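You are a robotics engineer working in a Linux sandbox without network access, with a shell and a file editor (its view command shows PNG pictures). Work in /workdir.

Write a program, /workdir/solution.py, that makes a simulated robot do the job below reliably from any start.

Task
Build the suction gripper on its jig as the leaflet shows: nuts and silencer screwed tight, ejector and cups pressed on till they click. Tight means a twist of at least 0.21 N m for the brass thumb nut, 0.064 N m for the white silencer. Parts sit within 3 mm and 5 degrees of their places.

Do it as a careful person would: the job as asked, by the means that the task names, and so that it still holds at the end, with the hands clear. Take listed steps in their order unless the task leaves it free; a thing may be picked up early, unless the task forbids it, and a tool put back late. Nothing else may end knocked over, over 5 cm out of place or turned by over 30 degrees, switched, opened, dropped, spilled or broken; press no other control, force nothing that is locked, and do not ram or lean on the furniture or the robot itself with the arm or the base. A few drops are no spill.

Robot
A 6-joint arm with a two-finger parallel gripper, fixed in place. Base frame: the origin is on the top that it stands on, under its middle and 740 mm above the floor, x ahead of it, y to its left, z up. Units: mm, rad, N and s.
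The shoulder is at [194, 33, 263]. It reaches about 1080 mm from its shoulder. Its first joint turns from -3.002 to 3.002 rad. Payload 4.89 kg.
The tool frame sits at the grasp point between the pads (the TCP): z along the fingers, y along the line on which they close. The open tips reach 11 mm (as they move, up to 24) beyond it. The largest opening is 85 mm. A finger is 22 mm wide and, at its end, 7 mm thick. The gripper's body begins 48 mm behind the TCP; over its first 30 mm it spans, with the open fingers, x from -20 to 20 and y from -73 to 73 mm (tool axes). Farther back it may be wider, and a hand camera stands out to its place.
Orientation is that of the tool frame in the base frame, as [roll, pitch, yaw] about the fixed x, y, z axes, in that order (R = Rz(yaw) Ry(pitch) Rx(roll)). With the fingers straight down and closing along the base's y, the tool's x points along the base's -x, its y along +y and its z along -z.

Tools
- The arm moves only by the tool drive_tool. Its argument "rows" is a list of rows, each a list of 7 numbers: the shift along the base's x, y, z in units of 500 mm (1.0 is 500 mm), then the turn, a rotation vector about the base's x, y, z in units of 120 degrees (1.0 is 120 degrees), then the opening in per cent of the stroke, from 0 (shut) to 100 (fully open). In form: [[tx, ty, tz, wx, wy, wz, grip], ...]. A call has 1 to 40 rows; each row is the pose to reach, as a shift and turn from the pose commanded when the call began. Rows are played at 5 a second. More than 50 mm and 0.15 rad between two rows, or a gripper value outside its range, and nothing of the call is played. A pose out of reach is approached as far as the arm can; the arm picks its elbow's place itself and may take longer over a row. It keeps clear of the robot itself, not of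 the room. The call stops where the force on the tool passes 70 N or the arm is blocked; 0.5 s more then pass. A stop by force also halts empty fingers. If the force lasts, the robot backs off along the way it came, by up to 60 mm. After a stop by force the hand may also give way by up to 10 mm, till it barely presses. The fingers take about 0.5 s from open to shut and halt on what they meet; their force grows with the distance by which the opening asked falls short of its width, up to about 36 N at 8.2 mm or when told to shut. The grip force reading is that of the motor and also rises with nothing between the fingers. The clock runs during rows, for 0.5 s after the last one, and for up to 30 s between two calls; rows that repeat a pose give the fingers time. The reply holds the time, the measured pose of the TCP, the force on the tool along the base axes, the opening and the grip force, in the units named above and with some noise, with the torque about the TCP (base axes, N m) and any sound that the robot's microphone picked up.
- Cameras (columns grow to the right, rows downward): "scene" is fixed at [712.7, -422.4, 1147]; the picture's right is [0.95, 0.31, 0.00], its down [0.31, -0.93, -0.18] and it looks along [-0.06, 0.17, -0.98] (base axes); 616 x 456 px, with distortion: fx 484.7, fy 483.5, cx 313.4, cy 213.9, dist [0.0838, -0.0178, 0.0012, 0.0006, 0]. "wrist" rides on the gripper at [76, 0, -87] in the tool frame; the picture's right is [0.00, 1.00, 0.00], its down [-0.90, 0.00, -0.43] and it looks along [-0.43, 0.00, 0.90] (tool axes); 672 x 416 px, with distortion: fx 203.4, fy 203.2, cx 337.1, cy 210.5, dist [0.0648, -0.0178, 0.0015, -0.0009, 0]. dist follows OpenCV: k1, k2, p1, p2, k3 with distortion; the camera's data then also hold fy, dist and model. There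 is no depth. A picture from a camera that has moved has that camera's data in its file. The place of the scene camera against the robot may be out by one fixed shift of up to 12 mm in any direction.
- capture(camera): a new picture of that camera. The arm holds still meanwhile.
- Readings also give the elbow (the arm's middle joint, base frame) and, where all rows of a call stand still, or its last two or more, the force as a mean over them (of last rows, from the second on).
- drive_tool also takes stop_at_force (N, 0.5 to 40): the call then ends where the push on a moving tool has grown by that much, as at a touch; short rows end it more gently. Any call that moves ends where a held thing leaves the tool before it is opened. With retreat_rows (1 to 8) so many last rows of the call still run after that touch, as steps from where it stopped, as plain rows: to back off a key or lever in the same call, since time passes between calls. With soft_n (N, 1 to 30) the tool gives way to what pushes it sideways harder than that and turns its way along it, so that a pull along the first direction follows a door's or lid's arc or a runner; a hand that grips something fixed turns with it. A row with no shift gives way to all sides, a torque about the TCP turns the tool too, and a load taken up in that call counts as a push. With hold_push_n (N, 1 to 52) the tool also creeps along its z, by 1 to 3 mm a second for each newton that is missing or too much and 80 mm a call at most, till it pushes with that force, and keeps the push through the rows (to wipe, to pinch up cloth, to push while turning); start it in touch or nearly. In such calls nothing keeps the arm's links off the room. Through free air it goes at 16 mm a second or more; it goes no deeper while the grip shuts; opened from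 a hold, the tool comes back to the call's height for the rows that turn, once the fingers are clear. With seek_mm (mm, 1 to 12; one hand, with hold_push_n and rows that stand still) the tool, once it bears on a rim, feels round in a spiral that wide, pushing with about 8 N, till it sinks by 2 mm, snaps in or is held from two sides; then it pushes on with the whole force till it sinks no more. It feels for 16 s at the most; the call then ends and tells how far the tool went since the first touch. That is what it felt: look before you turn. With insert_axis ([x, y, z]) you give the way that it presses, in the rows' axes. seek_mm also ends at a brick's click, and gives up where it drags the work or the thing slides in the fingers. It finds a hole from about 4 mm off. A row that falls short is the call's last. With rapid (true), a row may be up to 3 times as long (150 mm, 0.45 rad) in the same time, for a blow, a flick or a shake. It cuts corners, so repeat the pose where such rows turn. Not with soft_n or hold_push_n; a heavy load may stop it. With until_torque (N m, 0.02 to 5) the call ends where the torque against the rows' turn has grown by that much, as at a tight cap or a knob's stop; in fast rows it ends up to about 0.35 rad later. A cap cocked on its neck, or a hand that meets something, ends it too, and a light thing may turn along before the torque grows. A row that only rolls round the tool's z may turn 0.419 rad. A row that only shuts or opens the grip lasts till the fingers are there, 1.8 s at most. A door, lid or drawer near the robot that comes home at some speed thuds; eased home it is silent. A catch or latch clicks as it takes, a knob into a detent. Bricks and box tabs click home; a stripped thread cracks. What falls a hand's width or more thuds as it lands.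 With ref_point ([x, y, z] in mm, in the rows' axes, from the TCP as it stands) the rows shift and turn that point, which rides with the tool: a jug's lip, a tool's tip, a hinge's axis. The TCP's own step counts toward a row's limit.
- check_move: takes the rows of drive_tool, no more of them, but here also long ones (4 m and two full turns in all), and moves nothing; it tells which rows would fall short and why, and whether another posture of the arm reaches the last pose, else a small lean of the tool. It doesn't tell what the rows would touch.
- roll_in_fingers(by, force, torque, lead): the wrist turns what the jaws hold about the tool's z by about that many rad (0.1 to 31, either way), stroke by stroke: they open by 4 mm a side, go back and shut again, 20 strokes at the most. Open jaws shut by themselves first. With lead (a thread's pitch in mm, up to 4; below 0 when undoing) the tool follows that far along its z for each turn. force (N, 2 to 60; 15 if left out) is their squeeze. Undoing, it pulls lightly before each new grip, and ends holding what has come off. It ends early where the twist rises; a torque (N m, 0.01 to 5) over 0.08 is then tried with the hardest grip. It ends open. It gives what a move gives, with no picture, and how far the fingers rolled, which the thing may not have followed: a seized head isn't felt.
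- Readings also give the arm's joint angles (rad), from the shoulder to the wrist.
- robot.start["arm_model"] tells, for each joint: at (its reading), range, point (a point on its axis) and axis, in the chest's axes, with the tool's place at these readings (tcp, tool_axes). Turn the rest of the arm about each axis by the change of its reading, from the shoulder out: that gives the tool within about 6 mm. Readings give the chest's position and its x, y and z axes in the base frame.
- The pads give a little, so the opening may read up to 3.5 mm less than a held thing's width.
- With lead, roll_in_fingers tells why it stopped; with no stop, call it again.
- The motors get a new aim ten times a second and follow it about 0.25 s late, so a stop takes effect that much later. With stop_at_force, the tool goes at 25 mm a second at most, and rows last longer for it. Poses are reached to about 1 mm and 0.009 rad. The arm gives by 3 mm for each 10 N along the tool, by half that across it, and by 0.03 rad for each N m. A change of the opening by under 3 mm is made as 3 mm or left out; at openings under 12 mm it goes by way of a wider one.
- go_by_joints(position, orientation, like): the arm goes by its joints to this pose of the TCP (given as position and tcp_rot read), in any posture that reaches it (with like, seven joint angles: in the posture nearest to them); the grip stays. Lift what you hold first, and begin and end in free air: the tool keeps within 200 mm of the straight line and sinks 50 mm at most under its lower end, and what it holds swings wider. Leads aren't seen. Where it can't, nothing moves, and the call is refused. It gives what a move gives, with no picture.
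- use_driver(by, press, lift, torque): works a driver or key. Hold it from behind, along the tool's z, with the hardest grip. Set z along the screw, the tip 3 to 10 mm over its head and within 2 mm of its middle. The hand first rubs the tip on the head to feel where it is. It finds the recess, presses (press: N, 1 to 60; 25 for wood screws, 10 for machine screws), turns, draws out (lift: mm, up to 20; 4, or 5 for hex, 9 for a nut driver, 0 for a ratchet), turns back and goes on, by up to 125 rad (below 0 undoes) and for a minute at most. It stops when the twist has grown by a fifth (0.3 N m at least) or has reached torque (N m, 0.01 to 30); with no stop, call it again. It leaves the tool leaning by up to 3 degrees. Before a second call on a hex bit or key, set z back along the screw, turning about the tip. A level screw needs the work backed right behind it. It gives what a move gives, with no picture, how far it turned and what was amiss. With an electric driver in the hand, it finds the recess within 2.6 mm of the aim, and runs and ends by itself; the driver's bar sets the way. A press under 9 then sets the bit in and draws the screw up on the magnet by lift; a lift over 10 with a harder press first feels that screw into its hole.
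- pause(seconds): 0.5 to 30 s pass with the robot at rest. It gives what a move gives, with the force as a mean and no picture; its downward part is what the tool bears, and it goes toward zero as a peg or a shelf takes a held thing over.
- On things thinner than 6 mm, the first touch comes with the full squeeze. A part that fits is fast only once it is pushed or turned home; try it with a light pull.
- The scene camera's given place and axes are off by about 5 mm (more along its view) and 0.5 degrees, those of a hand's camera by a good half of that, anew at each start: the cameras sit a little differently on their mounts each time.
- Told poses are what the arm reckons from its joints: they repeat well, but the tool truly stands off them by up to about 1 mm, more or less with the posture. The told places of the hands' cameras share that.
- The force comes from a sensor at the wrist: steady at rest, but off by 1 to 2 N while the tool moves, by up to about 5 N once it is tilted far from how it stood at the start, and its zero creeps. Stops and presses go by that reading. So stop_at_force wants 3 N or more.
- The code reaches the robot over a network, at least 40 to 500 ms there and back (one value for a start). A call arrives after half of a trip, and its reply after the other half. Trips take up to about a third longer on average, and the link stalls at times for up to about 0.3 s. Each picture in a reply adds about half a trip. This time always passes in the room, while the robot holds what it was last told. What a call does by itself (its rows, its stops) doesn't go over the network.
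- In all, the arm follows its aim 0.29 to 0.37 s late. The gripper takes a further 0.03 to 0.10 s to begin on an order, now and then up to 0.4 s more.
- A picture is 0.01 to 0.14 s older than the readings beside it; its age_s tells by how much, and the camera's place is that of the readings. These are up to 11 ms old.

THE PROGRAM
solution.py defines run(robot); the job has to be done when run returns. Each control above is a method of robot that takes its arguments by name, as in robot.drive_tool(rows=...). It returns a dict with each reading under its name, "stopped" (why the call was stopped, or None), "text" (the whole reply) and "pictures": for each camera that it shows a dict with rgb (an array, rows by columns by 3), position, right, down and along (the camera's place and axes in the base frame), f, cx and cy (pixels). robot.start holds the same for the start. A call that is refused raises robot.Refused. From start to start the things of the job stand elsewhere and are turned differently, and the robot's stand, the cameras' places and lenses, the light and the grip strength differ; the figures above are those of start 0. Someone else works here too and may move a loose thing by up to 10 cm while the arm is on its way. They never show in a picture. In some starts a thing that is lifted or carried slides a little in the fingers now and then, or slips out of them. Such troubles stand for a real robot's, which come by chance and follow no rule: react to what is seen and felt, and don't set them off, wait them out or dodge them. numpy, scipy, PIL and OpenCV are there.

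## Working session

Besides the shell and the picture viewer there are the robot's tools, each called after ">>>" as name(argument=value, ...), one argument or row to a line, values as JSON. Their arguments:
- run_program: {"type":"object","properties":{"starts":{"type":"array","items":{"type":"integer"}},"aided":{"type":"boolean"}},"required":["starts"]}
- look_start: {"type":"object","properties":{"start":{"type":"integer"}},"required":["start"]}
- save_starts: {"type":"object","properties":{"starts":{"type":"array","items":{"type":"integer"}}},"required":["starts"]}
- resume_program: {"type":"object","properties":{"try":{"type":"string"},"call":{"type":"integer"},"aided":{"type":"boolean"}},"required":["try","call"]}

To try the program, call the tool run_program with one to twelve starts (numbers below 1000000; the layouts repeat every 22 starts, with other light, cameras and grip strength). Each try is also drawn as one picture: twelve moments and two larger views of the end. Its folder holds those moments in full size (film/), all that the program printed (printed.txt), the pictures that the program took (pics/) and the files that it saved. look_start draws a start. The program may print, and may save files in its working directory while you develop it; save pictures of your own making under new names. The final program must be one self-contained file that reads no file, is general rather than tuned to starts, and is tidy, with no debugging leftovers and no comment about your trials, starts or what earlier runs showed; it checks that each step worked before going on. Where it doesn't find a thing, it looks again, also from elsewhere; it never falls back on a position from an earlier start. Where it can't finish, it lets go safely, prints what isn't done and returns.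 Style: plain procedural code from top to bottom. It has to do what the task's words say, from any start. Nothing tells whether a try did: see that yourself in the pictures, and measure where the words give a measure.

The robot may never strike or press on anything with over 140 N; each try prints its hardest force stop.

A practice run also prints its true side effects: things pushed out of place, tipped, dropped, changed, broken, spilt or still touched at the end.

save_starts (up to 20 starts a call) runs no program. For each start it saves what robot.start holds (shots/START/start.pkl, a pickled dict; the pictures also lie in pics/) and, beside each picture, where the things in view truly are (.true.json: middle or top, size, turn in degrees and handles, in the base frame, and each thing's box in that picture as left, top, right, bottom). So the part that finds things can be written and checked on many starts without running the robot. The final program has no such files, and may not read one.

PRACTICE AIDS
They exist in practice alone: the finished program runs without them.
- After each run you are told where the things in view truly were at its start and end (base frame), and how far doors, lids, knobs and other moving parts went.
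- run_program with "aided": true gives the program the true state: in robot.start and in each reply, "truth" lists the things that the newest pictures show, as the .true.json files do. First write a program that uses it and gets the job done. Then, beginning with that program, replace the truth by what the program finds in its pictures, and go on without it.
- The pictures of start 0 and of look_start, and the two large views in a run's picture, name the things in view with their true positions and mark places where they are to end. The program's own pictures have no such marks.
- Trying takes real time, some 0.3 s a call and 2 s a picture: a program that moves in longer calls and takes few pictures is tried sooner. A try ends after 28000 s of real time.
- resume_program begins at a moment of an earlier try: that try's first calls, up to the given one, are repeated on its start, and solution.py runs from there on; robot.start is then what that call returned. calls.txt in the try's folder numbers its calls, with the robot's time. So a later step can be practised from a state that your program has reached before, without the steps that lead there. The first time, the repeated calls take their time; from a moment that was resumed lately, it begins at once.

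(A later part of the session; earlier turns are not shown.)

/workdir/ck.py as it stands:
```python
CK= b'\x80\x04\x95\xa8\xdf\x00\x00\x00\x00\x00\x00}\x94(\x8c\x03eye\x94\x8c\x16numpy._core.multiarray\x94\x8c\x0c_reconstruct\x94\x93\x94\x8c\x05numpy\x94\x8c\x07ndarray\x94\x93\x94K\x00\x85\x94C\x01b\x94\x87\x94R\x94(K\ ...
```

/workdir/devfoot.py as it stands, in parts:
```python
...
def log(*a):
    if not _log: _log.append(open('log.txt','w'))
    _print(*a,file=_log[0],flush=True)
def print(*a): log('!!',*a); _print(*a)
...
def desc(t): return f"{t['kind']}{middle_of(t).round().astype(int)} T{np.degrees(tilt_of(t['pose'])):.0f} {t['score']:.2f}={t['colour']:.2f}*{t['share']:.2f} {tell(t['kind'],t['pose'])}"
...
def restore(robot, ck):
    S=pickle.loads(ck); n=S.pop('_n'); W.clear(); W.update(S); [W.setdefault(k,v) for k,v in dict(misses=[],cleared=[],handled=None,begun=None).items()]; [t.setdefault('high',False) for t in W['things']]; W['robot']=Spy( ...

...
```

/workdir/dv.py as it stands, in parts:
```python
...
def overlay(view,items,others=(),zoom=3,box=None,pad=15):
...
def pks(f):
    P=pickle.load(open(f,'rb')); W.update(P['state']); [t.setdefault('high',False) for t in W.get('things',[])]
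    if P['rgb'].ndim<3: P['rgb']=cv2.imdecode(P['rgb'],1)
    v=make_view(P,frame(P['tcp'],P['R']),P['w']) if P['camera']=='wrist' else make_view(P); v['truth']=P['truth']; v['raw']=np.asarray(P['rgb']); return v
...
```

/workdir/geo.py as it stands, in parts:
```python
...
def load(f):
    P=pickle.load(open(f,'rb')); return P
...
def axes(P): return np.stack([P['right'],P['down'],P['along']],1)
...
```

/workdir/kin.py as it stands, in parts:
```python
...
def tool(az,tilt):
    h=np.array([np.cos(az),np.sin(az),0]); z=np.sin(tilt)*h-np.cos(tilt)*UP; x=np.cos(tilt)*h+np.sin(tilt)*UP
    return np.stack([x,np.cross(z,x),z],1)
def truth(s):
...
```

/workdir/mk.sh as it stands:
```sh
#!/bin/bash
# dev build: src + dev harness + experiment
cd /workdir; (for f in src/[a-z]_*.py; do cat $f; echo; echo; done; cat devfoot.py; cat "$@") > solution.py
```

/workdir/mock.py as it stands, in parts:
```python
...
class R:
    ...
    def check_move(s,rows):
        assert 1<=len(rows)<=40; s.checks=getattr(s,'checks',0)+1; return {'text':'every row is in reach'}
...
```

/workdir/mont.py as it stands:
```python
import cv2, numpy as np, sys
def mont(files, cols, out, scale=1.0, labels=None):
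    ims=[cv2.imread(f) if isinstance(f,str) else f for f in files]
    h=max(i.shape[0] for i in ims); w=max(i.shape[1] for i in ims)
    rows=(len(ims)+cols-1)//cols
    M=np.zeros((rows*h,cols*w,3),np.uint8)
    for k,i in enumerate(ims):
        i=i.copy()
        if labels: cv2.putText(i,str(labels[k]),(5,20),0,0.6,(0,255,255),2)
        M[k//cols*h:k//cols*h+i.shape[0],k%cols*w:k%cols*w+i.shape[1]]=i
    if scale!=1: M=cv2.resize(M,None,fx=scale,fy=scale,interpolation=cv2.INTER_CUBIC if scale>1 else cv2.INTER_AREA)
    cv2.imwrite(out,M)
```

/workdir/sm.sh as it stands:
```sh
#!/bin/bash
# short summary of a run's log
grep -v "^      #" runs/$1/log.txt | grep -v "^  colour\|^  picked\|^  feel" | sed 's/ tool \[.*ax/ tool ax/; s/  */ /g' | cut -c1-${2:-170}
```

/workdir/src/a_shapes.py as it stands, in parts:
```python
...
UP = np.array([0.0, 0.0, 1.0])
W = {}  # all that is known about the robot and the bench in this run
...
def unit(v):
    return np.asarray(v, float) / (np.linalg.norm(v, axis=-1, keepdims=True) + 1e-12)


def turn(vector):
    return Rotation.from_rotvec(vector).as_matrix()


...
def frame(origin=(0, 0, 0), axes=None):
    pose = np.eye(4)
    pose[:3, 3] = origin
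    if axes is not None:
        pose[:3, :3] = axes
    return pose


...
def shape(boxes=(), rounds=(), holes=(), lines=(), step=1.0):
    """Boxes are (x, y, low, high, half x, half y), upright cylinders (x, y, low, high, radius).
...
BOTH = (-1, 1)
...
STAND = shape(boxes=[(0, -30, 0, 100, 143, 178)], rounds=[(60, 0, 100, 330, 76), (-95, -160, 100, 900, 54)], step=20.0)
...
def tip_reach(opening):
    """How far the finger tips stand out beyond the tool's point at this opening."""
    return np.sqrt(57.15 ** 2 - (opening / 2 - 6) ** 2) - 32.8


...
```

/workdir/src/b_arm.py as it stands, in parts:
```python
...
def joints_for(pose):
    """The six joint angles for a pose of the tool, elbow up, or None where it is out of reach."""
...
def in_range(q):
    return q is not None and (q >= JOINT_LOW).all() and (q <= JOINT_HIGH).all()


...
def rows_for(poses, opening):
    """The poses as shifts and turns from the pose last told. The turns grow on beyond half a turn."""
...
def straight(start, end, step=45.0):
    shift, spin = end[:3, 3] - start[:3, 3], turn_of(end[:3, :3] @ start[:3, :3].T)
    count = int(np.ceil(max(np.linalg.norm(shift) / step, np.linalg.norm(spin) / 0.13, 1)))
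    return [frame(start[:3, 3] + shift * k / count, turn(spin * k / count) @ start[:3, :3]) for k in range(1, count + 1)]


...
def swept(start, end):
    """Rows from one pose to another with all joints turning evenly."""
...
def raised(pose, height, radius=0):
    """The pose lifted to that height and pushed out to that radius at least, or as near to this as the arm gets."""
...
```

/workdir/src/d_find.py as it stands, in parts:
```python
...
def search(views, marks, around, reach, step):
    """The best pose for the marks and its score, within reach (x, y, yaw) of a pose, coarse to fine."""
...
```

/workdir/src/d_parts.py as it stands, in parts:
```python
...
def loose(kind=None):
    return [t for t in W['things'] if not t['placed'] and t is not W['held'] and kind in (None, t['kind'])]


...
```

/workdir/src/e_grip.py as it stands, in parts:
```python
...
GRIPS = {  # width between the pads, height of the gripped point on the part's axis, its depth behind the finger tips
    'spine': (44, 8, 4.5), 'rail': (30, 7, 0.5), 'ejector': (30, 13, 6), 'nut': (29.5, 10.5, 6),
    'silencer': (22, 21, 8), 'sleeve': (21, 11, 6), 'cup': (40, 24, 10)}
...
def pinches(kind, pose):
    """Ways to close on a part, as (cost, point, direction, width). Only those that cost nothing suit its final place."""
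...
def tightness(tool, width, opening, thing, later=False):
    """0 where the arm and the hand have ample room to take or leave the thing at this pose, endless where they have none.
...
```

```bash
cd /workdir && ./sm.sh 036_start122 200 | cut -c1-260 | head -70
```

```text
== find_bench call 0 t0 real 0
 leaflet True [ 456.4 -129.5 0. ] y-6.6 ax[0. 0. 1.] -> [ 450.3 -139.6 -0.5] y-6.2 ax[0. 0. 1.]
 calibrate True [ 450. -309.6 0. ] y-0.0 ax[0. 0. 1.] eye [-1.47 -0.51 -3.18] [-0.39 -0.37 0.34]
 leaflet True [ 450.3 -139.6 -0.5] y-6.2 ax[0. 0. 1.] -> [ 451.9 -139.1 0.9] y-6.6 ax[-0. -0. 1.]
 scan: rail[ 270 -317 22] T0 0.80=0.85*0.71 | rail[ 201 -241 23] T0 0.78=0.85*0.69 | sleeve[ 639 -515 11] T0 0.76=0.89*0.70 | sleeve[ 493 -459 11] T0 0.76=0.89*0.69 | sleeve[ 842 -173 11] T0 0.75=0.90
== carry_leaflet call 93 t130.4 real 222
 leaflet True [ 451.9 -139.1 0.9] y-6.6 ax[-0. -0. 1.] -> [ 452.1 -139.3 1.4] y-6.6 ax[-0. -0. 1.]
 leaflet True [ 592.4 -138.6 0. ] y-6.4 ax[0. 0. 1.] -> [ 592.8 -135.8 0.7] y-6.3 ax[ 0. -0. 1.]
 scan: sleeve[ 493 -459 11] T0 0.76=0.89*0.70 | rail[ 271 -317 23] T0 0.76=0.85*0.66 | sleeve[ 639 -514 11] T0 0.74=0.89*0.67 | sleeve[ 843 -173 11] T0 0.72=0.90*0.63 | ejector[ 37 -237 13] T0 0.71=0.
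== lay_out call 175 t234.8 real 387
 scan: rail[ 271 -317 23] T0 0.81=0.88*0.69 
 pick rail[ 271 -317 23] T0 0.81=0.88*0.69 tool ax[-0. 0.2 -0.98] open 42
 in_hand moved [0.2 0.3 0. ] [-0.1 -0.1 0.1] 
 let go rail [ 119.7 -369.6 0.1] y150.4 ax[0. 0. 1.] tool ax [-0.17 0.09 -0.98]
 scan: nut[ 404 -250 18] T0 0.71=0.80*0.75 
 pick nut[ 404 -250 18] T0 0.71=0.80*0.75 tool ax[ 0. 0. -1.] open 42
 in_hand moved [0.1 0. 0. ] [0. 0. 0.] 
 let go nut [ 270.6 -369.8 -0.4] y-29.7 ax[ 0. -0. 1.] tool ax [ 0. 0.01 -1. ]
 scan: sleeve[ 493 -459 11] T0 0.78=0.91*0.70 | silencer[ 501 -517 11] T90 0.44=0.76*0.40 
 pick silencer[ 501 -517 11] T90 0.44=0.76*0.40 tool ax[ 0.62 -0.37 -0.7 ] open 34
 in_hand moved [0.3 0.2 0. ] [0. 0. 0.] 
 let go silencer [ 449.4 -489.7 -0.9] y22.6 ax[ 0. -0. 1.] tool ax [-0.7 0.02 -0.72]
== mount spine call 280 t436.8 real 637
 scan: spine[ 208 -484 19] T0 0.66=0.83*0.55 | rail[ 195 -412 22] T0 0.28=0.49*0.31 
 pick spine[ 208 -484 19] T0 0.66=0.83*0.55 tool ax[ 0. 0. -1.] open 50
 in_hand moved [ 0.4 -0.3 0. ] [ 0. -0. -0.1] 
 in after 3 calls at [-0.3 -0.3 1. ]
 let go spine [ 449.8 -309.8 41. ] y-179.9 ax[-0. -0. 1.] tool ax [ 0. 0. -1.]
== mount rail call 313 t490.1 real 681
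 scan: rail[ 202 -240 23] T0 0.81=0.89*0.68 
 pick rail[ 202 -240 23] T0 0.81=0.89*0.68 tool ax[ 0. 0.2 -0.98] open 42
 in_hand moved [ 0.6 0.2 -0. ] [-0. 0. 0.] 
 let go rail [ 240.3 -219.3 -0.4] y119.4 ax[-0.01 -0. 1. ] tool ax [-0.09 0.18 -0.98]
 scan: rail[ 241 -220 22] T0 0.77=0.88*0.64 
 pick rail[ 241 -220 22] T0 0.77=0.88*0.64 tool ax[-0. -0. -1.] open 42
 in_hand moved [ 0.5 0.2 -0. ] [-0. 0.1 -0. ] 
 in after 3 calls at [-0.1 0. -0.1]
 let go rail [ 544.5 -309.7 55.9] y89.9 ax[0. 0.01 1. ] tool ax [-0. -0.02 -1. ]
== mount rail call 382 t583.0 real 751
 scan: rail[ 126 -373 23] T0 0.68=0.83*0.57 
 scan: rail[ 120 -370 23] T0 0.77=0.83*0.71 | nut[ 270 -370 8] T0 0.76=0.88*0.72 | ejector[ 38 -238 13] T0 0.72=0.79*0.68 
 scan: rail[ 120 -370 23] T0 0.76=0.81*0.71 
 pick rail[ 120 -370 23] T0 0.76=0.81*0.71 tool ax[ 0. 0. -1.] open 42
 in_hand moved [ 0.2 0.2 -0. ] [-0. -0. 0.1] 
 in after 5 calls at [ 0.1 0.2 -0. ]
 let go rail [ 355.4 -310. 56.1] y-90.1 ax[-0. 0. 1.] tool ax [ 0. 0.01 -1. ]
== mount nut call 443 t672.7 real 821
 scan: nut[ 271 -370 8] T0 0.74=0.84*0.74 
 pick nut[ 271 -370 8] T0 0.74=0.84*0.74 tool ax[ 0. 0. -1.] open 42
 in_hand moved [0.2 0. 0. ] [0. 0. 0.] 
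 in after 3 calls at [-0.1 0.2 7.2]
 screwed 7.3
== mount nut call 480 t876.0 real 1008
 scan: nut[ 390 -465 8] T0 0.70=0.80*0.72 | silencer[ 450 -490 17] T0 0.47=0.69*0.48 
 pick nut[ 390 -465 8] T0 0.70=0.80*0.72 tool ax[-0. -0. -1.] open 42
 in_hand moved [ 0.2 -0. 0. ] [-0. 0. 0.] 
 in after 3 calls at [-0.3 0. 7.1]
 screwed 7.3
== mount ejector call 516 t1087.9 real 1186
 scan: ejector[ 38 -238 13] T0 0.87=0.85*0.83 
!! Trying again: there is no room to move the ejector.
 scan: ejector[ 38 -238 13] T0 0.87=0.87*0.78 
!! Trying again: there is no room to move the ejector.
 scan: ejector[ 38 -237 13] T0 0.86=0.87*0.78 
!! Trying again: there is no room to move the ejector.
 scan: ejector[ 38 -238 13] T0 0.87=0.87*0.80 
!! Trying again: there is no room to move the ejector.
 scan: ejector[ 38 -238 13] T0 0.88=0.88*0.80 
!! Trying again: there is no room to move the ejector.
 scan: ejector[ 38 -237 13] T0 0.86=0.87*0.77 
```

View /workdir/runs/036_start122/film.png

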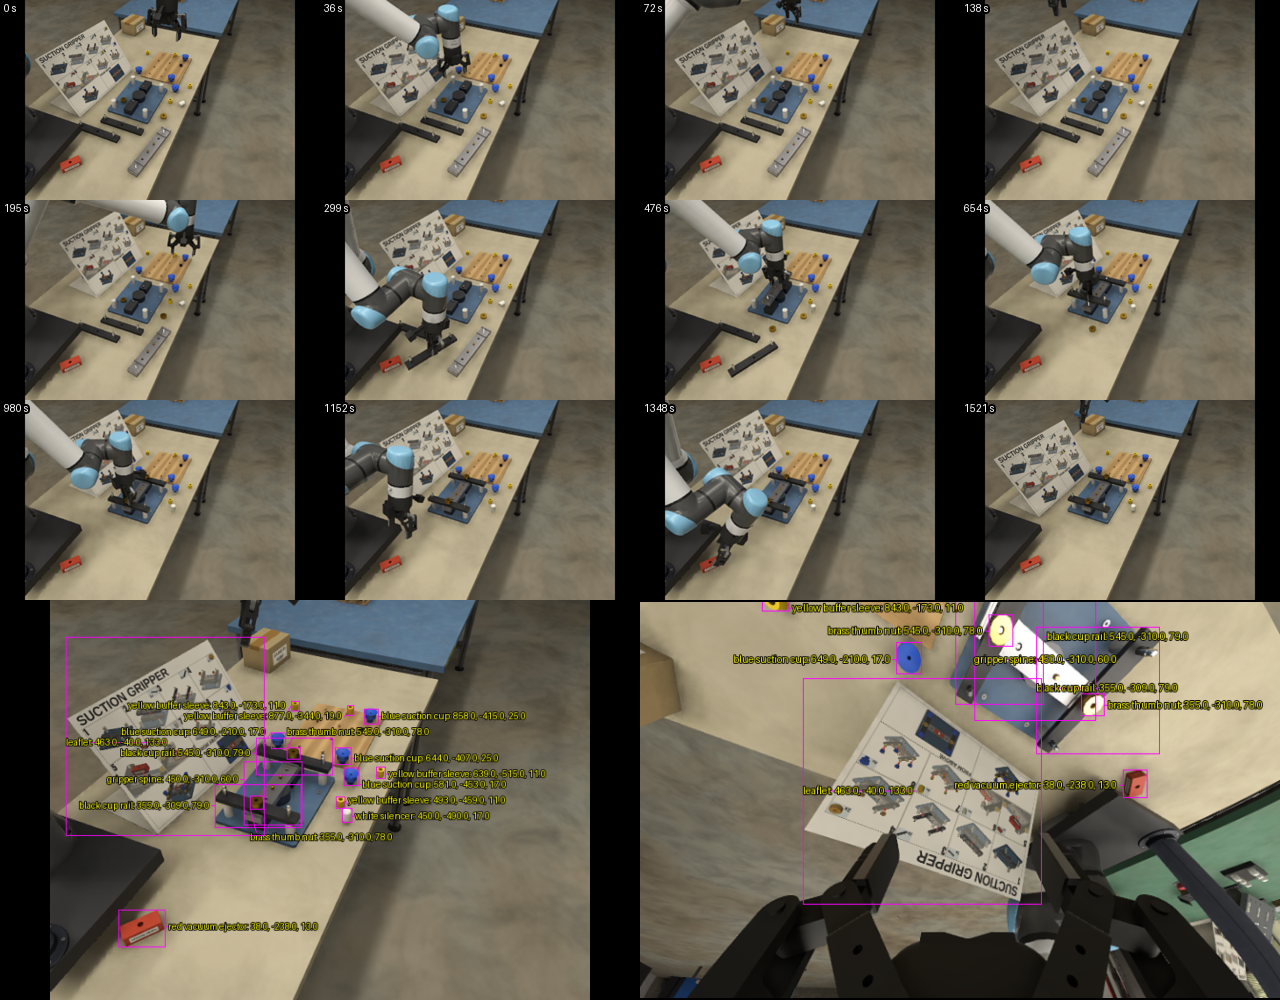

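```bash
cd /workdir && ls runs | grep -E "start(12|34|56|78|100)$"; grep -h "pick ejector\|!!" runs/034_start100/log.txt | cut -c1-200 | head -20; sed -n '/== mount ejector/,$p' runs/036_start122/log.txt | sed -n 1,40p | cut -c1-230; cat mkck.py; cat t48.py | head -30
```

```text
022_start12
023_start12
030_start78
032_start78
034_start100
!! Trying again: the leaflet is not where it was.
!! Trying again: the leaflet is not where it was.
!! Trying again: the spine has left the fingers.
!! Trying again: the rail has left the fingers.
!! Trying again: there is no room to move the rail.
!! Trying again: there is no room to move the rail.
!! Trying again: there is no room to move the rail.
!! Trying again: there is no room to move the rail.
!! Trying again: there is no room to move the rail.
!! Trying again: there is no room to move the rail.
!! Trying again: there is no room to move the rail.
!! Trying again: there is no room to move the rail.
!! Trying again: there is no room to move the rail.
!! Trying again: there is no room to move the rail.
!! Trying again: there is no room to move the rail.
!! Trying again: there is no room to move the rail.
!! Giving up: there is no room to move the rail.
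!! Not fitted: 1 x rail, 2 x nut, 1 x ejector, 1 x silencer, 4 x sleeve, 4 x cup.
== mount ejector call 516 t1087.9 real 1186
      #520 drive 9  t1092.9 p[68.3, -268.2, 85.0] F[-0.4, -2.3, 0.4] w85.3/0.0
      #521 drive 1  t1094.1 p[68.5, -268.3, 85.0] F[-0.3, -2.5, 0.4] w85.3/0.0
      #522 capture
      #526 drive 22  t1101.4 p[113.1, -237.5, 141.0] F[-0.8, -1.5, 0.1] w85.3/0.1
      #527 drive 1  t1102.6 p[113.1, -237.5, 141.0] F[-0.8, -1.5, 0.4] w85.3/0.2
      #528 capture
  scan: ejector[  38 -238   13] T0 0.87=0.85*0.83 
      #529 check 12 would fall short: row 11, 12 (row 11: the arm would meet the robot's body; short by 39.0 mm and 0.0 rad; no clear posture reaches the last pose from h
      #530 check 6 would fall short: row 5, 6 (row 5: the arm would meet the robot's body; short by 39.0 mm and 0.0 rad; no clear posture reaches the last pose from here
      #531 check 12 would fall short: row 11, 12 (row 11: the arm would meet the robot's body; short by 36.0 mm and 0.0 rad; no clear posture reaches the last pose from h
      #532 check 12 would fall short: row 11, 12 (row 11: the arm would meet the robot's body; short by 39.0 mm and 0.0 rad; no clear posture reaches the last pose from h
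      #533 check 6 would fall short: row 5, 6 (row 5: the arm would meet the robot's body; short by 39.0 mm and 0.0 rad; no clear posture reaches the last pose from here
      #534 check 6 would fall short: row 5, 6 (row 5: the arm would meet the robot's body; short by 36.0 mm and 0.0 rad; no clear posture reaches the last pose from here
      #535 check 12 would fall short: row 7, 8, 9, 10, 11, 12 (row 7: the arm would meet the robot's body; short by 2.0 mm and 0.07 rad; another posture of the arm reache
      #536 check 12 would fall short: row 11, 12 (row 11: the arm would meet the robot's body; short by 39.0 mm and 0.0 rad; another posture of the arm reaches the last p
      #537 check 12 would fall short: row 11, 12 (row 11: the arm would meet the robot's body; short by 36.0 mm and 0.0 rad; no clear posture reaches the last pose from h
      #538 check 6 would fall short: row 5, 6 (row 5: the arm would meet the robot's body; short by 36.0 mm and 0.0 rad; no clear posture reaches the last pose from here
      #539 check 12 would fall short: row 11, 12 (row 11: the arm would meet the robot's body; short by 39.0 mm and 0.0 rad; no clear posture reaches the last pose from h
      #540 check 6 would fall short: row 5, 6 (row 5: the arm would meet the robot's body; short by 39.0 mm and 0.0 rad; no clear posture reaches the last pose from here
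      #541 check 12 would fall short: row 7, 8, 9, 10, 11, 12 (row 7: the arm would meet the robot's body; short by 2.0 mm and 0.07 rad; another posture of the arm reache
      #542 check 12 would fall short: row 7, 8, 9, 10, 11, 12 (row 7: the arm would meet the robot's body; short by 1.0 mm and 0.052 rad; another posture of the arm reach
      #543 check 12 would fall short: row 11, 12 (row 11: the arm would meet the robot's body; short by 39.0 mm and 0.0 rad; another posture of the arm reaches the last p
      #544 check 12 would fall short: row 7, 8, 9, 10, 11, 12 (row 7: the arm would meet the robot's body; short by 1.0 mm and 0.052 rad; another posture of the arm reach
      #545 check 12 would fall short: row 11, 12 (row 11: the arm would meet the robot's body; short by 36.0 mm and 0.0 rad; another posture of the arm reaches the last p
      #546 check 12 would fall short: row 11, 12 (row 11: the arm would meet the robot's body; short by 36.0 mm and 0.0 rad; no clear posture reaches the last pose from h
      #547 check 6 would fall short: row 5, 6 (row 5: the arm would meet the robot's body; short by 36.0 mm and 0.0 rad; no clear posture reaches the last pose from here
      #548 check 12 would fall short: row 7, 8, 9, 10, 11, 12 (row 7: the arm would meet the robot's body; short by 2.0 mm and 0.07 rad; another posture of the arm reache
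      #549 check 12 would fall short: row 11, 12 (row 11: the arm would meet the robot's body; short by 36.0 mm and 0.0 rad; another posture of the arm reaches the last p
      #550 check 12 would fall short: row 11, 12 (row 11: the arm would meet the robot's body; short by 39.0 mm and 0.0 rad; another posture of the arm reaches the last p
      #551 check 12 would fall short: row 11, 12 (row 11: the arm would meet the robot's body; short by 34.0 mm and 0.0 rad; no clear posture reaches the last pose from h
      #552 check 6 would fall short: row 5, 6 (row 5: the arm would meet the robot's body; short by 34.0 mm and 0.0 rad; no clear posture reaches the last pose from here
      #553 check 12 would fall short: row 7, 8, 9, 10, 11, 12 (row 7: the arm would meet the robot's body; short by 1.0 mm and 0.052 rad; another posture of the arm reach
      #554 check 12 would fall short: row 11, 12 (row 11: the arm would meet the robot's body; short by 34.0 mm and 0.0 rad; no clear posture reaches the last pose from h
      #555 check 6 would fall short: row 5, 6 (row 5: the arm would meet the robot's body; short by 34.0 mm and 0.0 rad; no clear posture reaches the last pose from here
      #556 check 12 would fall short: row 11, 12 (row 11: the arm would meet the robot's body; short by 36.0 mm and 0.0 rad; another posture of the arm reaches the last p
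      #557 check 12 would fall short: row 8, 9, 10, 11, 12 (row 8: the arm would meet the robot's body; short by 7.0 mm and 0.314 rad; another posture of the arm reaches 
      #558 check 12 would fall short: row 8, 9, 10, 11, 12 (row 8: the arm would meet the robot's body; short by 7.0 mm and 0.314 rad; another posture of the arm reaches 
!! Trying again: there is no room to move the ejector.
      #559 drive 3  t1118.3 p[113.1, -237.5, 141.0] F[-0.8, -1.7, 0.2] w85.3/0.1
import sys
print('CK=',repr(open(f'runs/{sys.argv[1]}/ck_{sys.argv[2]}.pkl','rb').read()))
import pickle,glob,sys,re
import numpy as np
for run in sorted(glob.glob('runs/03[045]_*')+glob.glob('runs/02[236]_*')):
    fs=sorted(glob.glob(run+'/v*.pkl')); prev=None; out=[]
    L=open(run+'/log.txt').read().split('\n'); busy=set(); 
    for f in fs:
        P=pickle.load(open(f,'rb')); T=P.get('truth')
        if not T or 'state' not in P: continue
        T=[x for x in T if x['name'] not in('leaflet','parts board')]
        if prev is not None and P['state']['held'] is None and prev[1] is None:
            for x in T:
                c=np.array(x['centre']); same=[y for y in prev[0] if y['name']==x['name']]
                if same and min(np.linalg.norm(c-y['centre']) for y in same)>25 and c[2]<40:
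                    gone=[y for y in same if min(np.linalg.norm(np.array(z['centre'])-y['centre']) for z in T if z['name']==x['name'])>25]
                    for y in gone:
                        d=c-y['centre']
                        if np.linalg.norm(d)<125 and abs(x['tilt']-y['tilt'])<8 and np.linalg.norm(np.array(y['centre'])[:2]-prev[2][:2])>25: out.append(f"{f[-8:-4]} {x['name'].split()[-1]} {np.array(y['centre'],int)} by {d.astype(int)} |{np.linalg.norm(d):.0f}|")
        prev=(T,P['state']['held'],P['tcp'])
    print(run[5:],out)
```

```bash
cd /workdir && grep -h "pick ejector" runs/022_start12/log.txt runs/023_start12/log.txt runs/030_start78/log.txt runs/032_start78/log.txt | cut -c1-200; grep -h -m3 "ejector\[" runs/034_start100/log.txt | grep -o "ejector\[[^|]*" | head -3; python3 - <<'EOF'
import kin,numpy as np
for n in range(22):
    T=kin.truth(n)
    print(n,[(t['name'].split()[-1][:3],int(t['centre'][0]),int(t['centre'][1]),int(t['yaw'])) for t in T if np.hypot(t['centre'][0]-60,t['centre'][1])<330 or np.hypot(t['centre'][0]-60,t['centre'][1])>990])
EOF
cat kin.py | head -30; sed -n 40,80p mock.py | cut -c1-220
```

```text
  pick ejector[  37 -239   13] T0 0.85=0.90*0.71 err[-0.7 -0.7  0.2] T0 tool [  61.7 -257.4   26.6] y142.6 ax[-0.57  0.44 -0.7 ] open 42
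  pick ejector[  37 -239   13] T0 0.85=0.90*0.72 err[-0.5 -0.8  0.3] T0 tool [  61.8 -257.6   26.7] y-37.5 ax[-0.57  0.44 -0.7 ] open 42
  pick ejector[  37 -239   13] T0 0.85=0.90*0.72 err[-0.6 -0.6  0.4] T0 tool [  61.7 -257.4   26.7] y142.5 ax[-0.57  0.44 -0.7 ] open 42
  pick ejector[  37 -239   13] T0 0.86=0.90*0.73 err[-0.5 -0.6  0.4] T0 tool [  61.8 -257.3   26.7] y-37.5 ax[-0.57  0.44 -0.7 ] open 42
  pick ejector[  38 -239   13] T0 0.83=0.90*0.70 err[-0.5 -0.7  0.4] T0 tool [  61.8 -257.5   26.7] y142.5 ax[-0.57  0.44 -0.7 ] open 42
  pick ejector[  37 -239   13] T0 0.85=0.90*0.72 err[-0.6 -0.7  0.3] T0 tool [  61.7 -257.4   26.6] y-37.5 ax[-0.57  0.44 -0.7 ] open 42
  pick ejector[  37 -239   13] T0 0.85=0.90*0.72 err[-0.7 -0.7  0.4] T0 tool [  61.7 -257.5   26.8] y142.6 ax[-0.57  0.44 -0.7 ] open 42
  pick ejector[  37 -239   13] T0 0.83=0.90*0.68 err[-0.5 -0.6  0.5] T0 tool [  61.8 -257.3   26.8] y-37.3 ax[-0.57  0.44 -0.7 ] open 42
  pick ejector[  37 -239   13] T0 0.84=0.90*0.72 err[-0.6 -0.6  0.4] T0 tool [  60.1 -256.    21.2] y142.7 ax[-0.74  0.57 -0.36] open 42
  pick ejector[  37 -239   13] T0 0.83=0.87*0.73 err[-0.8 -0.5  0.3] T0 tool [  61.5 -257.3   26.7] y-37.4 ax[-0.57  0.44 -0.7 ] open 42
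ejector[  38 -241   13] T0 0.44=0.62*0.45 err[-0.3 -2.7 -0.1] T0 
ejector[  39 -239   13] T0 0.66=0.75*0.64 err[ 0.8 -0.8 -0.1] T0 
ejector[  38 -238   13] T0 0.56=0.62*0.66 err[ 0.3 -0.2 -0.1] T0
0 [('sle', 1065, -18, 21), ('rai', 311, -90, 4), ('eje', 197, -116, 25)]
1 [('rai', 198, -290, -5), ('sle', 993, -466, 135)]
2 [('rai', 319, 70, -3), ('cup', 1086, -194, 85), ('eje', 376, -30, 96)]
3 [('rai', 246, -212, 2), ('cup', 1019, -287, -98), ('eje', 171, -258, 100)]
4 []
5 [('spi', 232, -224, -16), ('rai', 355, -18, 16), ('rai', 273, -26, 1), ('eje', 173, -51, -97)]
6 [('rai', 328, 0, 38), ('rai', 239, -61, -163)]
7 [('rai', 308, -128, 8), ('eje', 204, -85, 25), ('sil', 1079, 4, 58)]
8 [('rai', 265, -179, -25)]
9 [('sle', 1039, -354, 33), ('sle', 899, -549, 121)]
10 [('rai', 338, -5, 5), ('sle', 1085, -124, 97), ('eje', 235, -69, -26)]
11 []
12 [('rai', 201, -241, 0), ('eje', 38, -238, -38)]
13 [('rai', 366, -70, 171), ('nut', 1077, -216, -98), ('eje', 277, -115, -14), ('sil', 1101, -132, 80)]
14 [('eje', 134, -299, -13)]
15 [('spi', 334, 150, 34), ('rai', 125, 241, 42), ('cup', 834, 632, -121), ('eje', 40, 177, 41)]
16 [('rai', 179, -237, 5), ('cup', 1002, -377, 106), ('eje', 96, -280, 4)]
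17 [('rai', 361, -100, 6), ('rai', 276, -138, -2), ('eje', 181, -65, 6)]
18 [('spi', 253, -233, 9), ('rai', 375, -53, -6), ('eje', 307, -116, -91)]
19 [('cup', 969, 540, 83), ('eje', 324, -104, 52)]
20 [('rai', 368, -44, -133), ('rai', 291, -152, 24)]
21 [('sle', 1076, 147, -8), ('rai', 319, 185, -22), ('eje', 186, 106, 29)]
import numpy as np, json
from scipy.spatial.transform import Rotation as Rot
UP=np.array([0,0,1.]); BASE=np.array([60,0,263.])
def ik(p,R):
    z=R[:,2]; W=p-242*z-BASE; r=np.hypot(*W[:2])
    if r<140: return None
    q1=np.arctan2(W[1],W[0])-np.arcsin(134/r)
    f=np.array([np.cos(q1),np.sin(q1),0]); l=np.array([-f[1],f[0],0])
    u=np.cross(z,l); u/=np.linalg.norm(u)
    V=W-100*u-134*l; d=np.linalg.norm(V)
    if d>816.8 or d<120: return None
    q4=np.arccos((d*d-425**2-392**2)/(2*425*392))
    q2=np.arctan2(V@f,V[2])-np.arctan2(392*np.sin(q4),425+392*np.cos(q4))
    phi=np.arctan2(-u[2],u@f); q5=q2+q4-phi
    q6=np.arccos(z@l)
    q7=np.arctan2(R[:,1]@u,-R[:,0]@u)
    a=np.sin(q2)*f+np.cos(q2)*UP; E=BASE+425*a
    caps=[(BASE+138*l,BASE+138*l+400*a,50),(BASE+38*l,BASE+158*l,60),(E+27*l,E+147*l,55),(E+7*l,BASE+V+7*l,38),(BASE+V-13*l,BASE+V+127*l,40),
      (BASE+V+134*l-10*u,BASE+V+134*l+110*u,40),(BASE+W-20*z,p-60*z,42)]
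    return np.array([q1,q2,0,q4,q5,q6,q7]),caps
def leafdist(caps,c,yaw):
    R=Rot.from_euler('z',yaw,degrees=True).as_matrix(); a=np.radians(28)
    A=R@np.array([[1,0,0],[0,np.sin(a),np.cos(a)],[0,-np.cos(a),np.sin(a)]]).T
    o=np.array([c[0],c[1],0])+R@[0,-94,2]+A[:,1]*149
    out=[]
    for a,b,r in caps:
        P=(np.linspace(a,b,30)-o)@A
        out.append(np.linalg.norm(np.maximum(np.abs(P)-[210,149,2],0),axis=1).min()-r)
    return np.array(out)
def tool(az,tilt):
                if p[2,3]<h:
                    T=shifted(T,(h-p[2,3])*UP); stopped='force'
                    if (stop_at_force or 0)>20: k['heard']='snap'
                s.held['pose']=T@s.ih
            if s.leafheld is not None:
                s.leaf=T@s.leafheld
                if s.leaf[2,3]<-.5: T=shifted(T,-s.leaf[2,3]*UP); s.leaf=T@s.leafheld; stopped='force'
            s.T=s.aim=T; want=r[6]*.85
            if s.leafheld is not None:
                if want>10: s.leafheld=None; s.w=want; s.ev.append('leaflet->%s'%(inverse(s.jig)@s.leaf)[:2,3].round())
            elif s.held:
                if want>s.w+3: s.release(); s.w=want
            elif want<s.w-8 and (want==0 or abs(want-31)<.01) and len(rows)==3:
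                t=min(s.things,key=lambda t:np.linalg.norm(middle_of(t)-apply(T,(0,0,15))))
                if T[2,3]>200: s.leafheld=inverse(T)@s.leaf; s.w=3.; continue
                s.held=t; s.ih=squared(t['kind'],inverse(T)@t['pose']); s.w=np.ptp(apply(s.ih,SHAPES[t['kind']]['points'])[:,1])-1 if t['kind'] in ROUND or abs(s.ih[1,2])<.5 else 2*GRIPS[t['kind']][1]
                if t['kind']=='cup': s.w=26
                s.note=f"{t['kind']}({np.linalg.norm(middle_of(t)[:2]-(60,0)):.0f} T{np.degrees(tilt_of(t['pose'])):.0f} L{np.degrees(angle_between(T[:3,2],-UP)):.0f}"
            else: s.w=want
            if T[2,3]<200 and gap(apply(T,hand_shape(round(s.w))['points']),[(JIG,s.jig),(LEAFLET,s.leaf@LEAFLET_LEAN)]+[(SHAPES[t['kind']],t['pose']) for t in s.things if t is not s.held])<-1: s.hit.add(f'hand@{s.calls}
            if stopped: break
        return s.reply(stopped,**k)
    def release(s):
        t=s.held; s.held=None; tl=tilt_of(t['pose'])
        if t['pose'][2,3]<35:
            s.ev.append(s.note+f"->T{np.degrees(tl):.0f} L{np.degrees(angle_between(s.T[:3,2],-UP)):.0f})")
            if 0.5<tl<2.1 and t['kind'] in ROUND:
                a=t['pose'][:3,2]; t['pose']=resting(t['kind'],middle_of(t),turn(swing(UP,a)*(0.94 if t['kind']=='cup' else 0.8 if t['kind']=='nut' and tl<1.28 else np.pi/2)/tl))
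        else: t['fixed']=True
    def roll_in_fingers(s,by,lead,torque):
        if s.held: t=s.held; t['pose']=shifted(t['pose'],(FITS[t['kind']][1]-FITS[t['kind']][0])*UP); s.T=s.aim=shifted(s.T,(FITS[t['kind']][1]-FITS[t['kind']][0])*UP); s.release(); s.w+=10
        return s.reply('the twist at the wrist rose to the torque asked for',**{'fingers rolled':19.})
    def check_move(s,rows):
        assert 1<=len(rows)<=40; s.checks=getattr(s,'checks',0)+1; return {'text':'every row is in reach'}
    def capture(s,camera):
        s.pics+=1; a=s.T@s.m
        return {'pictures':{camera:dict(s.start['pictures'][camera],**(dict(position=a[:3,3],right=a[:3,0],down=a[:3,1],along=a[:3,2]) if camera=='wrist' else {}))}}
def near(kind,pose):
    c=[t for t in rb.things if t['kind']==kind and np.linalg.norm(middle_of(t)-apply(pose,SHAPES[kind]['middle']))<9]; return c[0] if c else None
def m_fit(form,pose,views,freedom,others=(),spreads=0,axes=0):
    if form is BOARD: return rb.board,.7
```

```bash
cd /workdir && for r in 022_start12 023_start12 030_start78 032_start78; do echo "--- $r"; grep -n "pick ejector\|let go ejector\|!!" runs/$r/log.txt | cut -c1-130 | head -16; done; grep -m1 -A14 "pick ejector" runs/032_start78/log.txt | cut -c1-330
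```

```text
--- 022_start12
--- 023_start12
--- 030_start78
403:  pick ejector[  37 -239   13] T0 0.85=0.90*0.71 err[-0.7 -0.7  0.2] T0 tool [  61.7 -257.4   26.6] y142.6 ax[-0.57  0.44 -0.7
405:!! Trying again: the arm was stopped on its way: out of reach.
415:  pick ejector[  37 -239   13] T0 0.85=0.90*0.72 err[-0.5 -0.8  0.3] T0 tool [  61.8 -257.6   26.7] y-37.5 ax[-0.57  0.44 -0.7
417:!! Trying again: the arm was stopped on its way: out of reach.
428:  pick ejector[  37 -239   13] T0 0.85=0.90*0.72 err[-0.6 -0.6  0.4] T0 tool [  61.7 -257.4   26.7] y142.5 ax[-0.57  0.44 -0.7
430:!! Trying again: the arm was stopped on its way: out of reach.
440:  pick ejector[  37 -239   13] T0 0.86=0.90*0.73 err[-0.5 -0.6  0.4] T0 tool [  61.8 -257.3   26.7] y-37.5 ax[-0.57  0.44 -0.7
442:!! Trying again: the arm was stopped on its way: out of reach.
453:  pick ejector[  38 -239   13] T0 0.83=0.90*0.70 err[-0.5 -0.7  0.4] T0 tool [  61.8 -257.5   26.7] y142.5 ax[-0.57  0.44 -0.7
455:!! Trying again: the arm was stopped on its way: out of reach.
465:  pick ejector[  37 -239   13] T0 0.85=0.90*0.72 err[-0.6 -0.7  0.3] T0 tool [  61.7 -257.4   26.6] y-37.5 ax[-0.57  0.44 -0.7
467:!! Trying again: the arm was stopped on its way: out of reach.
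478:  pick ejector[  37 -239   13] T0 0.85=0.90*0.72 err[-0.7 -0.7  0.4] T0 tool [  61.7 -257.5   26.8] y142.6 ax[-0.57  0.44 -0.7
480:!! Trying again: the arm was stopped on its way: out of reach.
490:  pick ejector[  37 -239   13] T0 0.83=0.90*0.68 err[-0.5 -0.6  0.5] T0 tool [  61.8 -257.3   26.8] y-37.3 ax[-0.57  0.44 -0.7
492:!! Trying again: the arm was stopped on its way: out of reach.
--- 032_start78
```

```bash
cd /workdir && python3 - <<'EOF'
import pickle,glob
for n in (12,):
    s=pickle.load(open(f'shots/{n}/start.pkl','rb')); print([k for k in s]); print(s['text'][:1500]); print(s['arm_model'])
EOF
head -3 runs/036_start122/calls.txt | cut -c1-300; ls runs/036_start122 | grep -v "^v0\|^v1\|^ck" 
```

```text
['stopped', 'text', 'clock', 'position', 'tcp_rot', 'force', 'torque', 'grip_width', 'finger_force', 'joint angles', 'elbow', 'chest position', 'chest axes', 'pictures', 'arm_model']
clock: 0.0
position: [501.1, 64.8, 350.8]
tcp_rot: [3.142, 0.0, 3.142]
force: [0.0, 0.0, 0.0]
torque: [0.0, 0.0, 0.0]
grip_width: 85.0
finger_force: 0.1
joint angles: [-0.159, -0.131, 0.0, 1.937, 1.805, 1.571, -0.159]
elbow: [5.7, 16.0, 684.1]
chest position: [-0.0, 0.0, 263.1]
chest axes: [[1.0, 0.0, 0.0], [0.0, 1.0, 0.0], [0.0, 0.0, 1.0]]
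{'at': [-0.15952, -0.1316, 0.0, 1.93714, 1.80467, 1.57062, -0.15882], 'range': [[-2.96706, 2.96706], [-1.65806, 1.95477], [0.0, 0.0], [0.03491, 2.86234], [-1.15192, 4.76475], [-2.96706, 2.96706], [-3.05433, 3.05433]], 'point': [[60.0, 0.0, 0.0], [81.9, 136.2, 0.0], [81.9, 136.2, 0.0], [6.1, 15.8, 421.4], [382.5, -44.8, 330.2], [402.6, 80.6, 330.2], [501.3, 64.8, 230.1]], 'axis': [[0.0, 0.0, 1.0], [0.1588, 0.9873, 0.0], [0.0, 0.0, 0.0], [0.1588, 0.9873, 0.0], [-0.1588, -0.9873, 0.0], [-0.9873, 0.1588, 0.0008], [-0.0008, 0.0002, -1.0]], 'slides': [False, False, False, False, False, False, False], 'tcp': [501.2, 64.8, 88.0], 'tool_axes': [[-1.0, 0.0007, 0.0008], [0.0007, 1.0, 0.0002], [-0.0008, 0.0002, -1.0]]}
1 0.2 s capture
2 0.8 s check_move
3 2.4 s drive_tool
calls.txt
film
film.png
log.txt
pics
printed.txt
solution.py
```

```bash
cd /workdir && python3 mkck.py 036_start122 516 > ck.py && cat > x12.py <<'EOF'
def run(robot):
    restore(robot,CK); rb=W['robot'].r
    th=loose('ejector')[0]; log(desc(th)); kind,pose='ejector',th['pose']; floor=0
    for cost,point,direction,width in pinches(kind,pose):
        if cost not in (0,3) and not (abs(cost-2.125)<.01): continue
        for side in BOTH:
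            out=[]
            for lean in np.arange(-6,7)*0.2:
                y=side*direction; z=turn(side*lean*y)@unit(y[2]*y-UP); axes=np.stack([np.cross(y,z),y,z],1)
                depth=min(GRIPS[kind][2],(point[2]-floor-2-11*abs(axes[2,0]))/-z[2]); tool=frame(point-z*(tip_reach(width)-depth),axes)
                q=joints_for(tool)
                if not in_range(q): out.append(f'{lean:.1f}:range' if q is not None else f'{lean:.1f}:none'); continue
                above=raised(tool,tool[2,3]+200); poses=swept(W['aim'],above)[::-2][::-1]; n=len(poses); poses+=straight(above,tool,20.)
                rows=rows_for(poses,width+12)
                try: t=rb.check_move(rows=rows)['text']
                except Exception as e: t=str(e)
                m=re.search(r'fall short: row (\d+)',t)
                out.append(f"{lean:.1f}:"+('OK' if not m else f"z{poses[int(m[1])-1][2,3]:.0f}"+('*' if 'another posture' in t else ''))+f"/t{tightness(tool,width,width+12,th):.0f}/q{q[2]:.2f},{q[4]:.1f}")
            log(point.round(),direction,width,side,' '.join(out))
EOF
./mk.sh ck.py x12.py
```

```text
(no output)
```

>>> resume_program(
  try="036_start122",
  call=516,
  aided=true,
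)

```text
start 122: the program ran to its end; ended at 1102 s after 36 calls; force stops 0; side effects: none; picture: runs/037_start122/film.png
truly, at the start (base frame, mm): gripper spine middle [208.0, -485.0, 20.0], turned -10.0 degrees; black cup rail middle [271.0, -317.0, 23.0], turned 0.0 degrees; yellow buffer sleeve middle [877.0, -344.0, 19.0], turned -43.0 degrees; yellow buffer sleeve middle [639.0, -515.0, 11.0], turned -54.0 degrees; black cup rail middle [201.0, -241.0, 23.0], turned 0.0 degrees; yellow buffer sleeve middle [843.0, -173.0, 11.0], turned 47.0 degrees; yellow buffer sleeve middle [493.0, -459.0, 11.0], turned 175.0 degrees; brass thumb nut middle [404.0, -251.0, 18.0], turned -123.0 degrees; blue suction cup middle [644.0, -407.0, 25.0], turned 93.0 degrees; blue suction cup middle [858.0, -415.0, 25.0], turned -110.0 degrees; brass thumb nut middle [390.0, -465.0, 8.0], turned -55.0 degrees; blue suction cup middle [581.0, -453.0, 17.0], turned -98.0 degrees; blue suction cup middle [649.0, -210.0, 17.0], turned -85.0 degrees; red vacuum ejector middle [38.0, -238.0, 13.0], turned -38.0 degrees; white silencer middle [501.0, -518.0, 11.0], turned -32.0 degrees
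truly, at the end (base frame, mm): gripper spine middle [450.0, -310.0, 60.0], turned 0.0 degrees; black cup rail middle [355.0, -309.0, 79.0], turned 179.0 degrees; yellow buffer sleeve middle [877.0, -344.0, 19.0], turned -43.0 degrees; yellow buffer sleeve middle [639.0, -515.0, 11.0], turned -54.0 degrees; black cup rail middle [545.0, -310.0, 79.0], turned 0.0 degrees; yellow buffer sleeve middle [843.0, -173.0, 11.0], turned 47.0 degrees; yellow buffer sleeve middle [493.0, -459.0, 11.0], turned 175.0 degrees; brass thumb nut middle [545.0, -310.0, 78.0], turned -162.0 degrees; blue suction cup middle [644.0, -407.0, 25.0], turned 93.0 degrees; blue suction cup middle [858.0, -415.0, 25.0], turned -110.0 degrees; brass thumb nut middle [355.0, -310.0, 78.0], turned -80.0 degrees; blue suction cup middle [581.0, -453.0, 17.0], turned -98.0 degrees; blue suction cup middle [649.0, -210.0, 17.0], turned -85.0 degrees; red vacuum ejector middle [38.0, -238.0, 13.0], turned -38.0 degrees; white silencer middle [450.0, -490.0, 17.0], turned -3.0 degrees; leaflet middle [604.0, -41.0, 133.0], turned -7.0 degrees
```

```bash
cd /workdir && cut -c1-420 runs/037_start122/log.txt; python3 - <<'EOF'
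from dv import *
ims=[]
for n in (522,528):
    v=pks(f'runs/036_start122/v{n:04d}.pkl')
    ims.append(overlay(v,[(shape(boxes=STAND['boxes'],step=3),np.eye(4))],zoom=1.3,box=(0,0,672,416)))
cv2.imwrite('v/a.png',np.vstack(ims))
EOF
```

```text
ejector[  38 -238   13] T0 0.72=0.79*0.68 err[-0.2  0.1  0. ] T0
[  38. -238.   13.] [-0.62 -0.79 -0.  ] 30 -1 -1.2:z101*/t2/q2.23,2.3 -1.0:z104*/t16/q2.36,2.3 -0.8:z106/tinf/q2.49,2.2 -0.6:z108/tinf/q2.60,2.1 -0.4:z109/tinf/q2.71,1.9 -0.2:range 0.0:range 0.2:range 0.4:range 0.6:range 0.8:range 1.0:range 1.2:range
[  38. -238.   13.] [-0.62 -0.79 -0.  ] 30 1 -1.2:z101*/tinf/q2.23,2.3 -1.0:z104*/tinf/q2.36,2.3 -0.8:z106/tinf/q2.49,2.2 -0.6:z108/tinf/q2.60,2.1 -0.4:z109/tinf/q2.71,1.9 -0.2:range 0.0:range 0.2:range 0.4:range 0.6:range 0.8:range 1.0:range 1.2:range
[  51. -248.   13.] [-0.62 -0.79 -0.  ] 30 -1 -1.2:OK/t0/q2.19,2.3 -1.0:OK/t0/q2.32,2.2 -0.8:OK/t1/q2.44,2.2 -0.6:z68*/tinf/q2.56,2.1 -0.4:z69/tinf/q2.68,1.9 -0.2:range 0.0:range 0.2:range 0.4:range 0.6:range 0.8:range 1.0:range 1.2:range
[  51. -248.   13.] [-0.62 -0.79 -0.  ] 30 1 -1.2:OK/tinf/q2.19,2.3 -1.0:OK/tinf/q2.32,2.2 -0.8:OK/t1/q2.44,2.2 -0.6:z68*/tinf/q2.56,2.1 -0.4:z69/tinf/q2.68,1.9 -0.2:range 0.0:range 0.2:range 0.4:range 0.6:range 0.8:range 1.0:range 1.2:range
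[  24. -227.   13.] [-0.62 -0.79 -0.  ] 30 -1 -1.2:z101*/tinf/q2.28,2.3 -1.0:z104/tinf/q2.40,2.3 -0.8:z106/tinf/q2.53,2.2 -0.6:z108/tinf/q2.64,2.1 -0.4:z109/tinf/q2.75,1.9 -0.2:range 0.0:range 0.2:range 0.4:range 0.6:range 0.8:range 1.0:range 1.2:range
[  24. -227.   13.] [-0.62 -0.79 -0.  ] 30 1 -1.2:z101*/tinf/q2.28,2.3 -1.0:z104/tinf/q2.40,2.3 -0.8:z106/tinf/q2.53,2.2 -0.6:z108/tinf/q2.64,2.1 -0.4:z109/tinf/q2.75,1.9 -0.2:range 0.0:range 0.2:range 0.4:range 0.6:range 0.8:range 1.0:range 1.2:range
[  38. -238.   13.] [-0.79  0.62 -0.  ] 68.0 -1 -1.2:z191/tinf/q2.10,1.6 -1.0:z197/tinf/q2.23,1.6 -0.8:z197/tinf/q2.36,1.6 -0.6:z204/tinf/q2.50,1.6 -0.4:z211/tinf/q2.64,1.6 -0.2:z218/tinf/q2.78,1.6 0.0:range 0.2:range 0.4:range 0.6:range 0.8:none 1.0:none 1.2:none
[  38. -238.   13.] [-0.79  0.62 -0.  ] 68.0 1 -1.2:range -1.0:range -0.8:range -0.6:range -0.4:range -0.2:range 0.0:range 0.2:range 0.4:range 0.6:range 0.8:none 1.0:none 1.2:none
```

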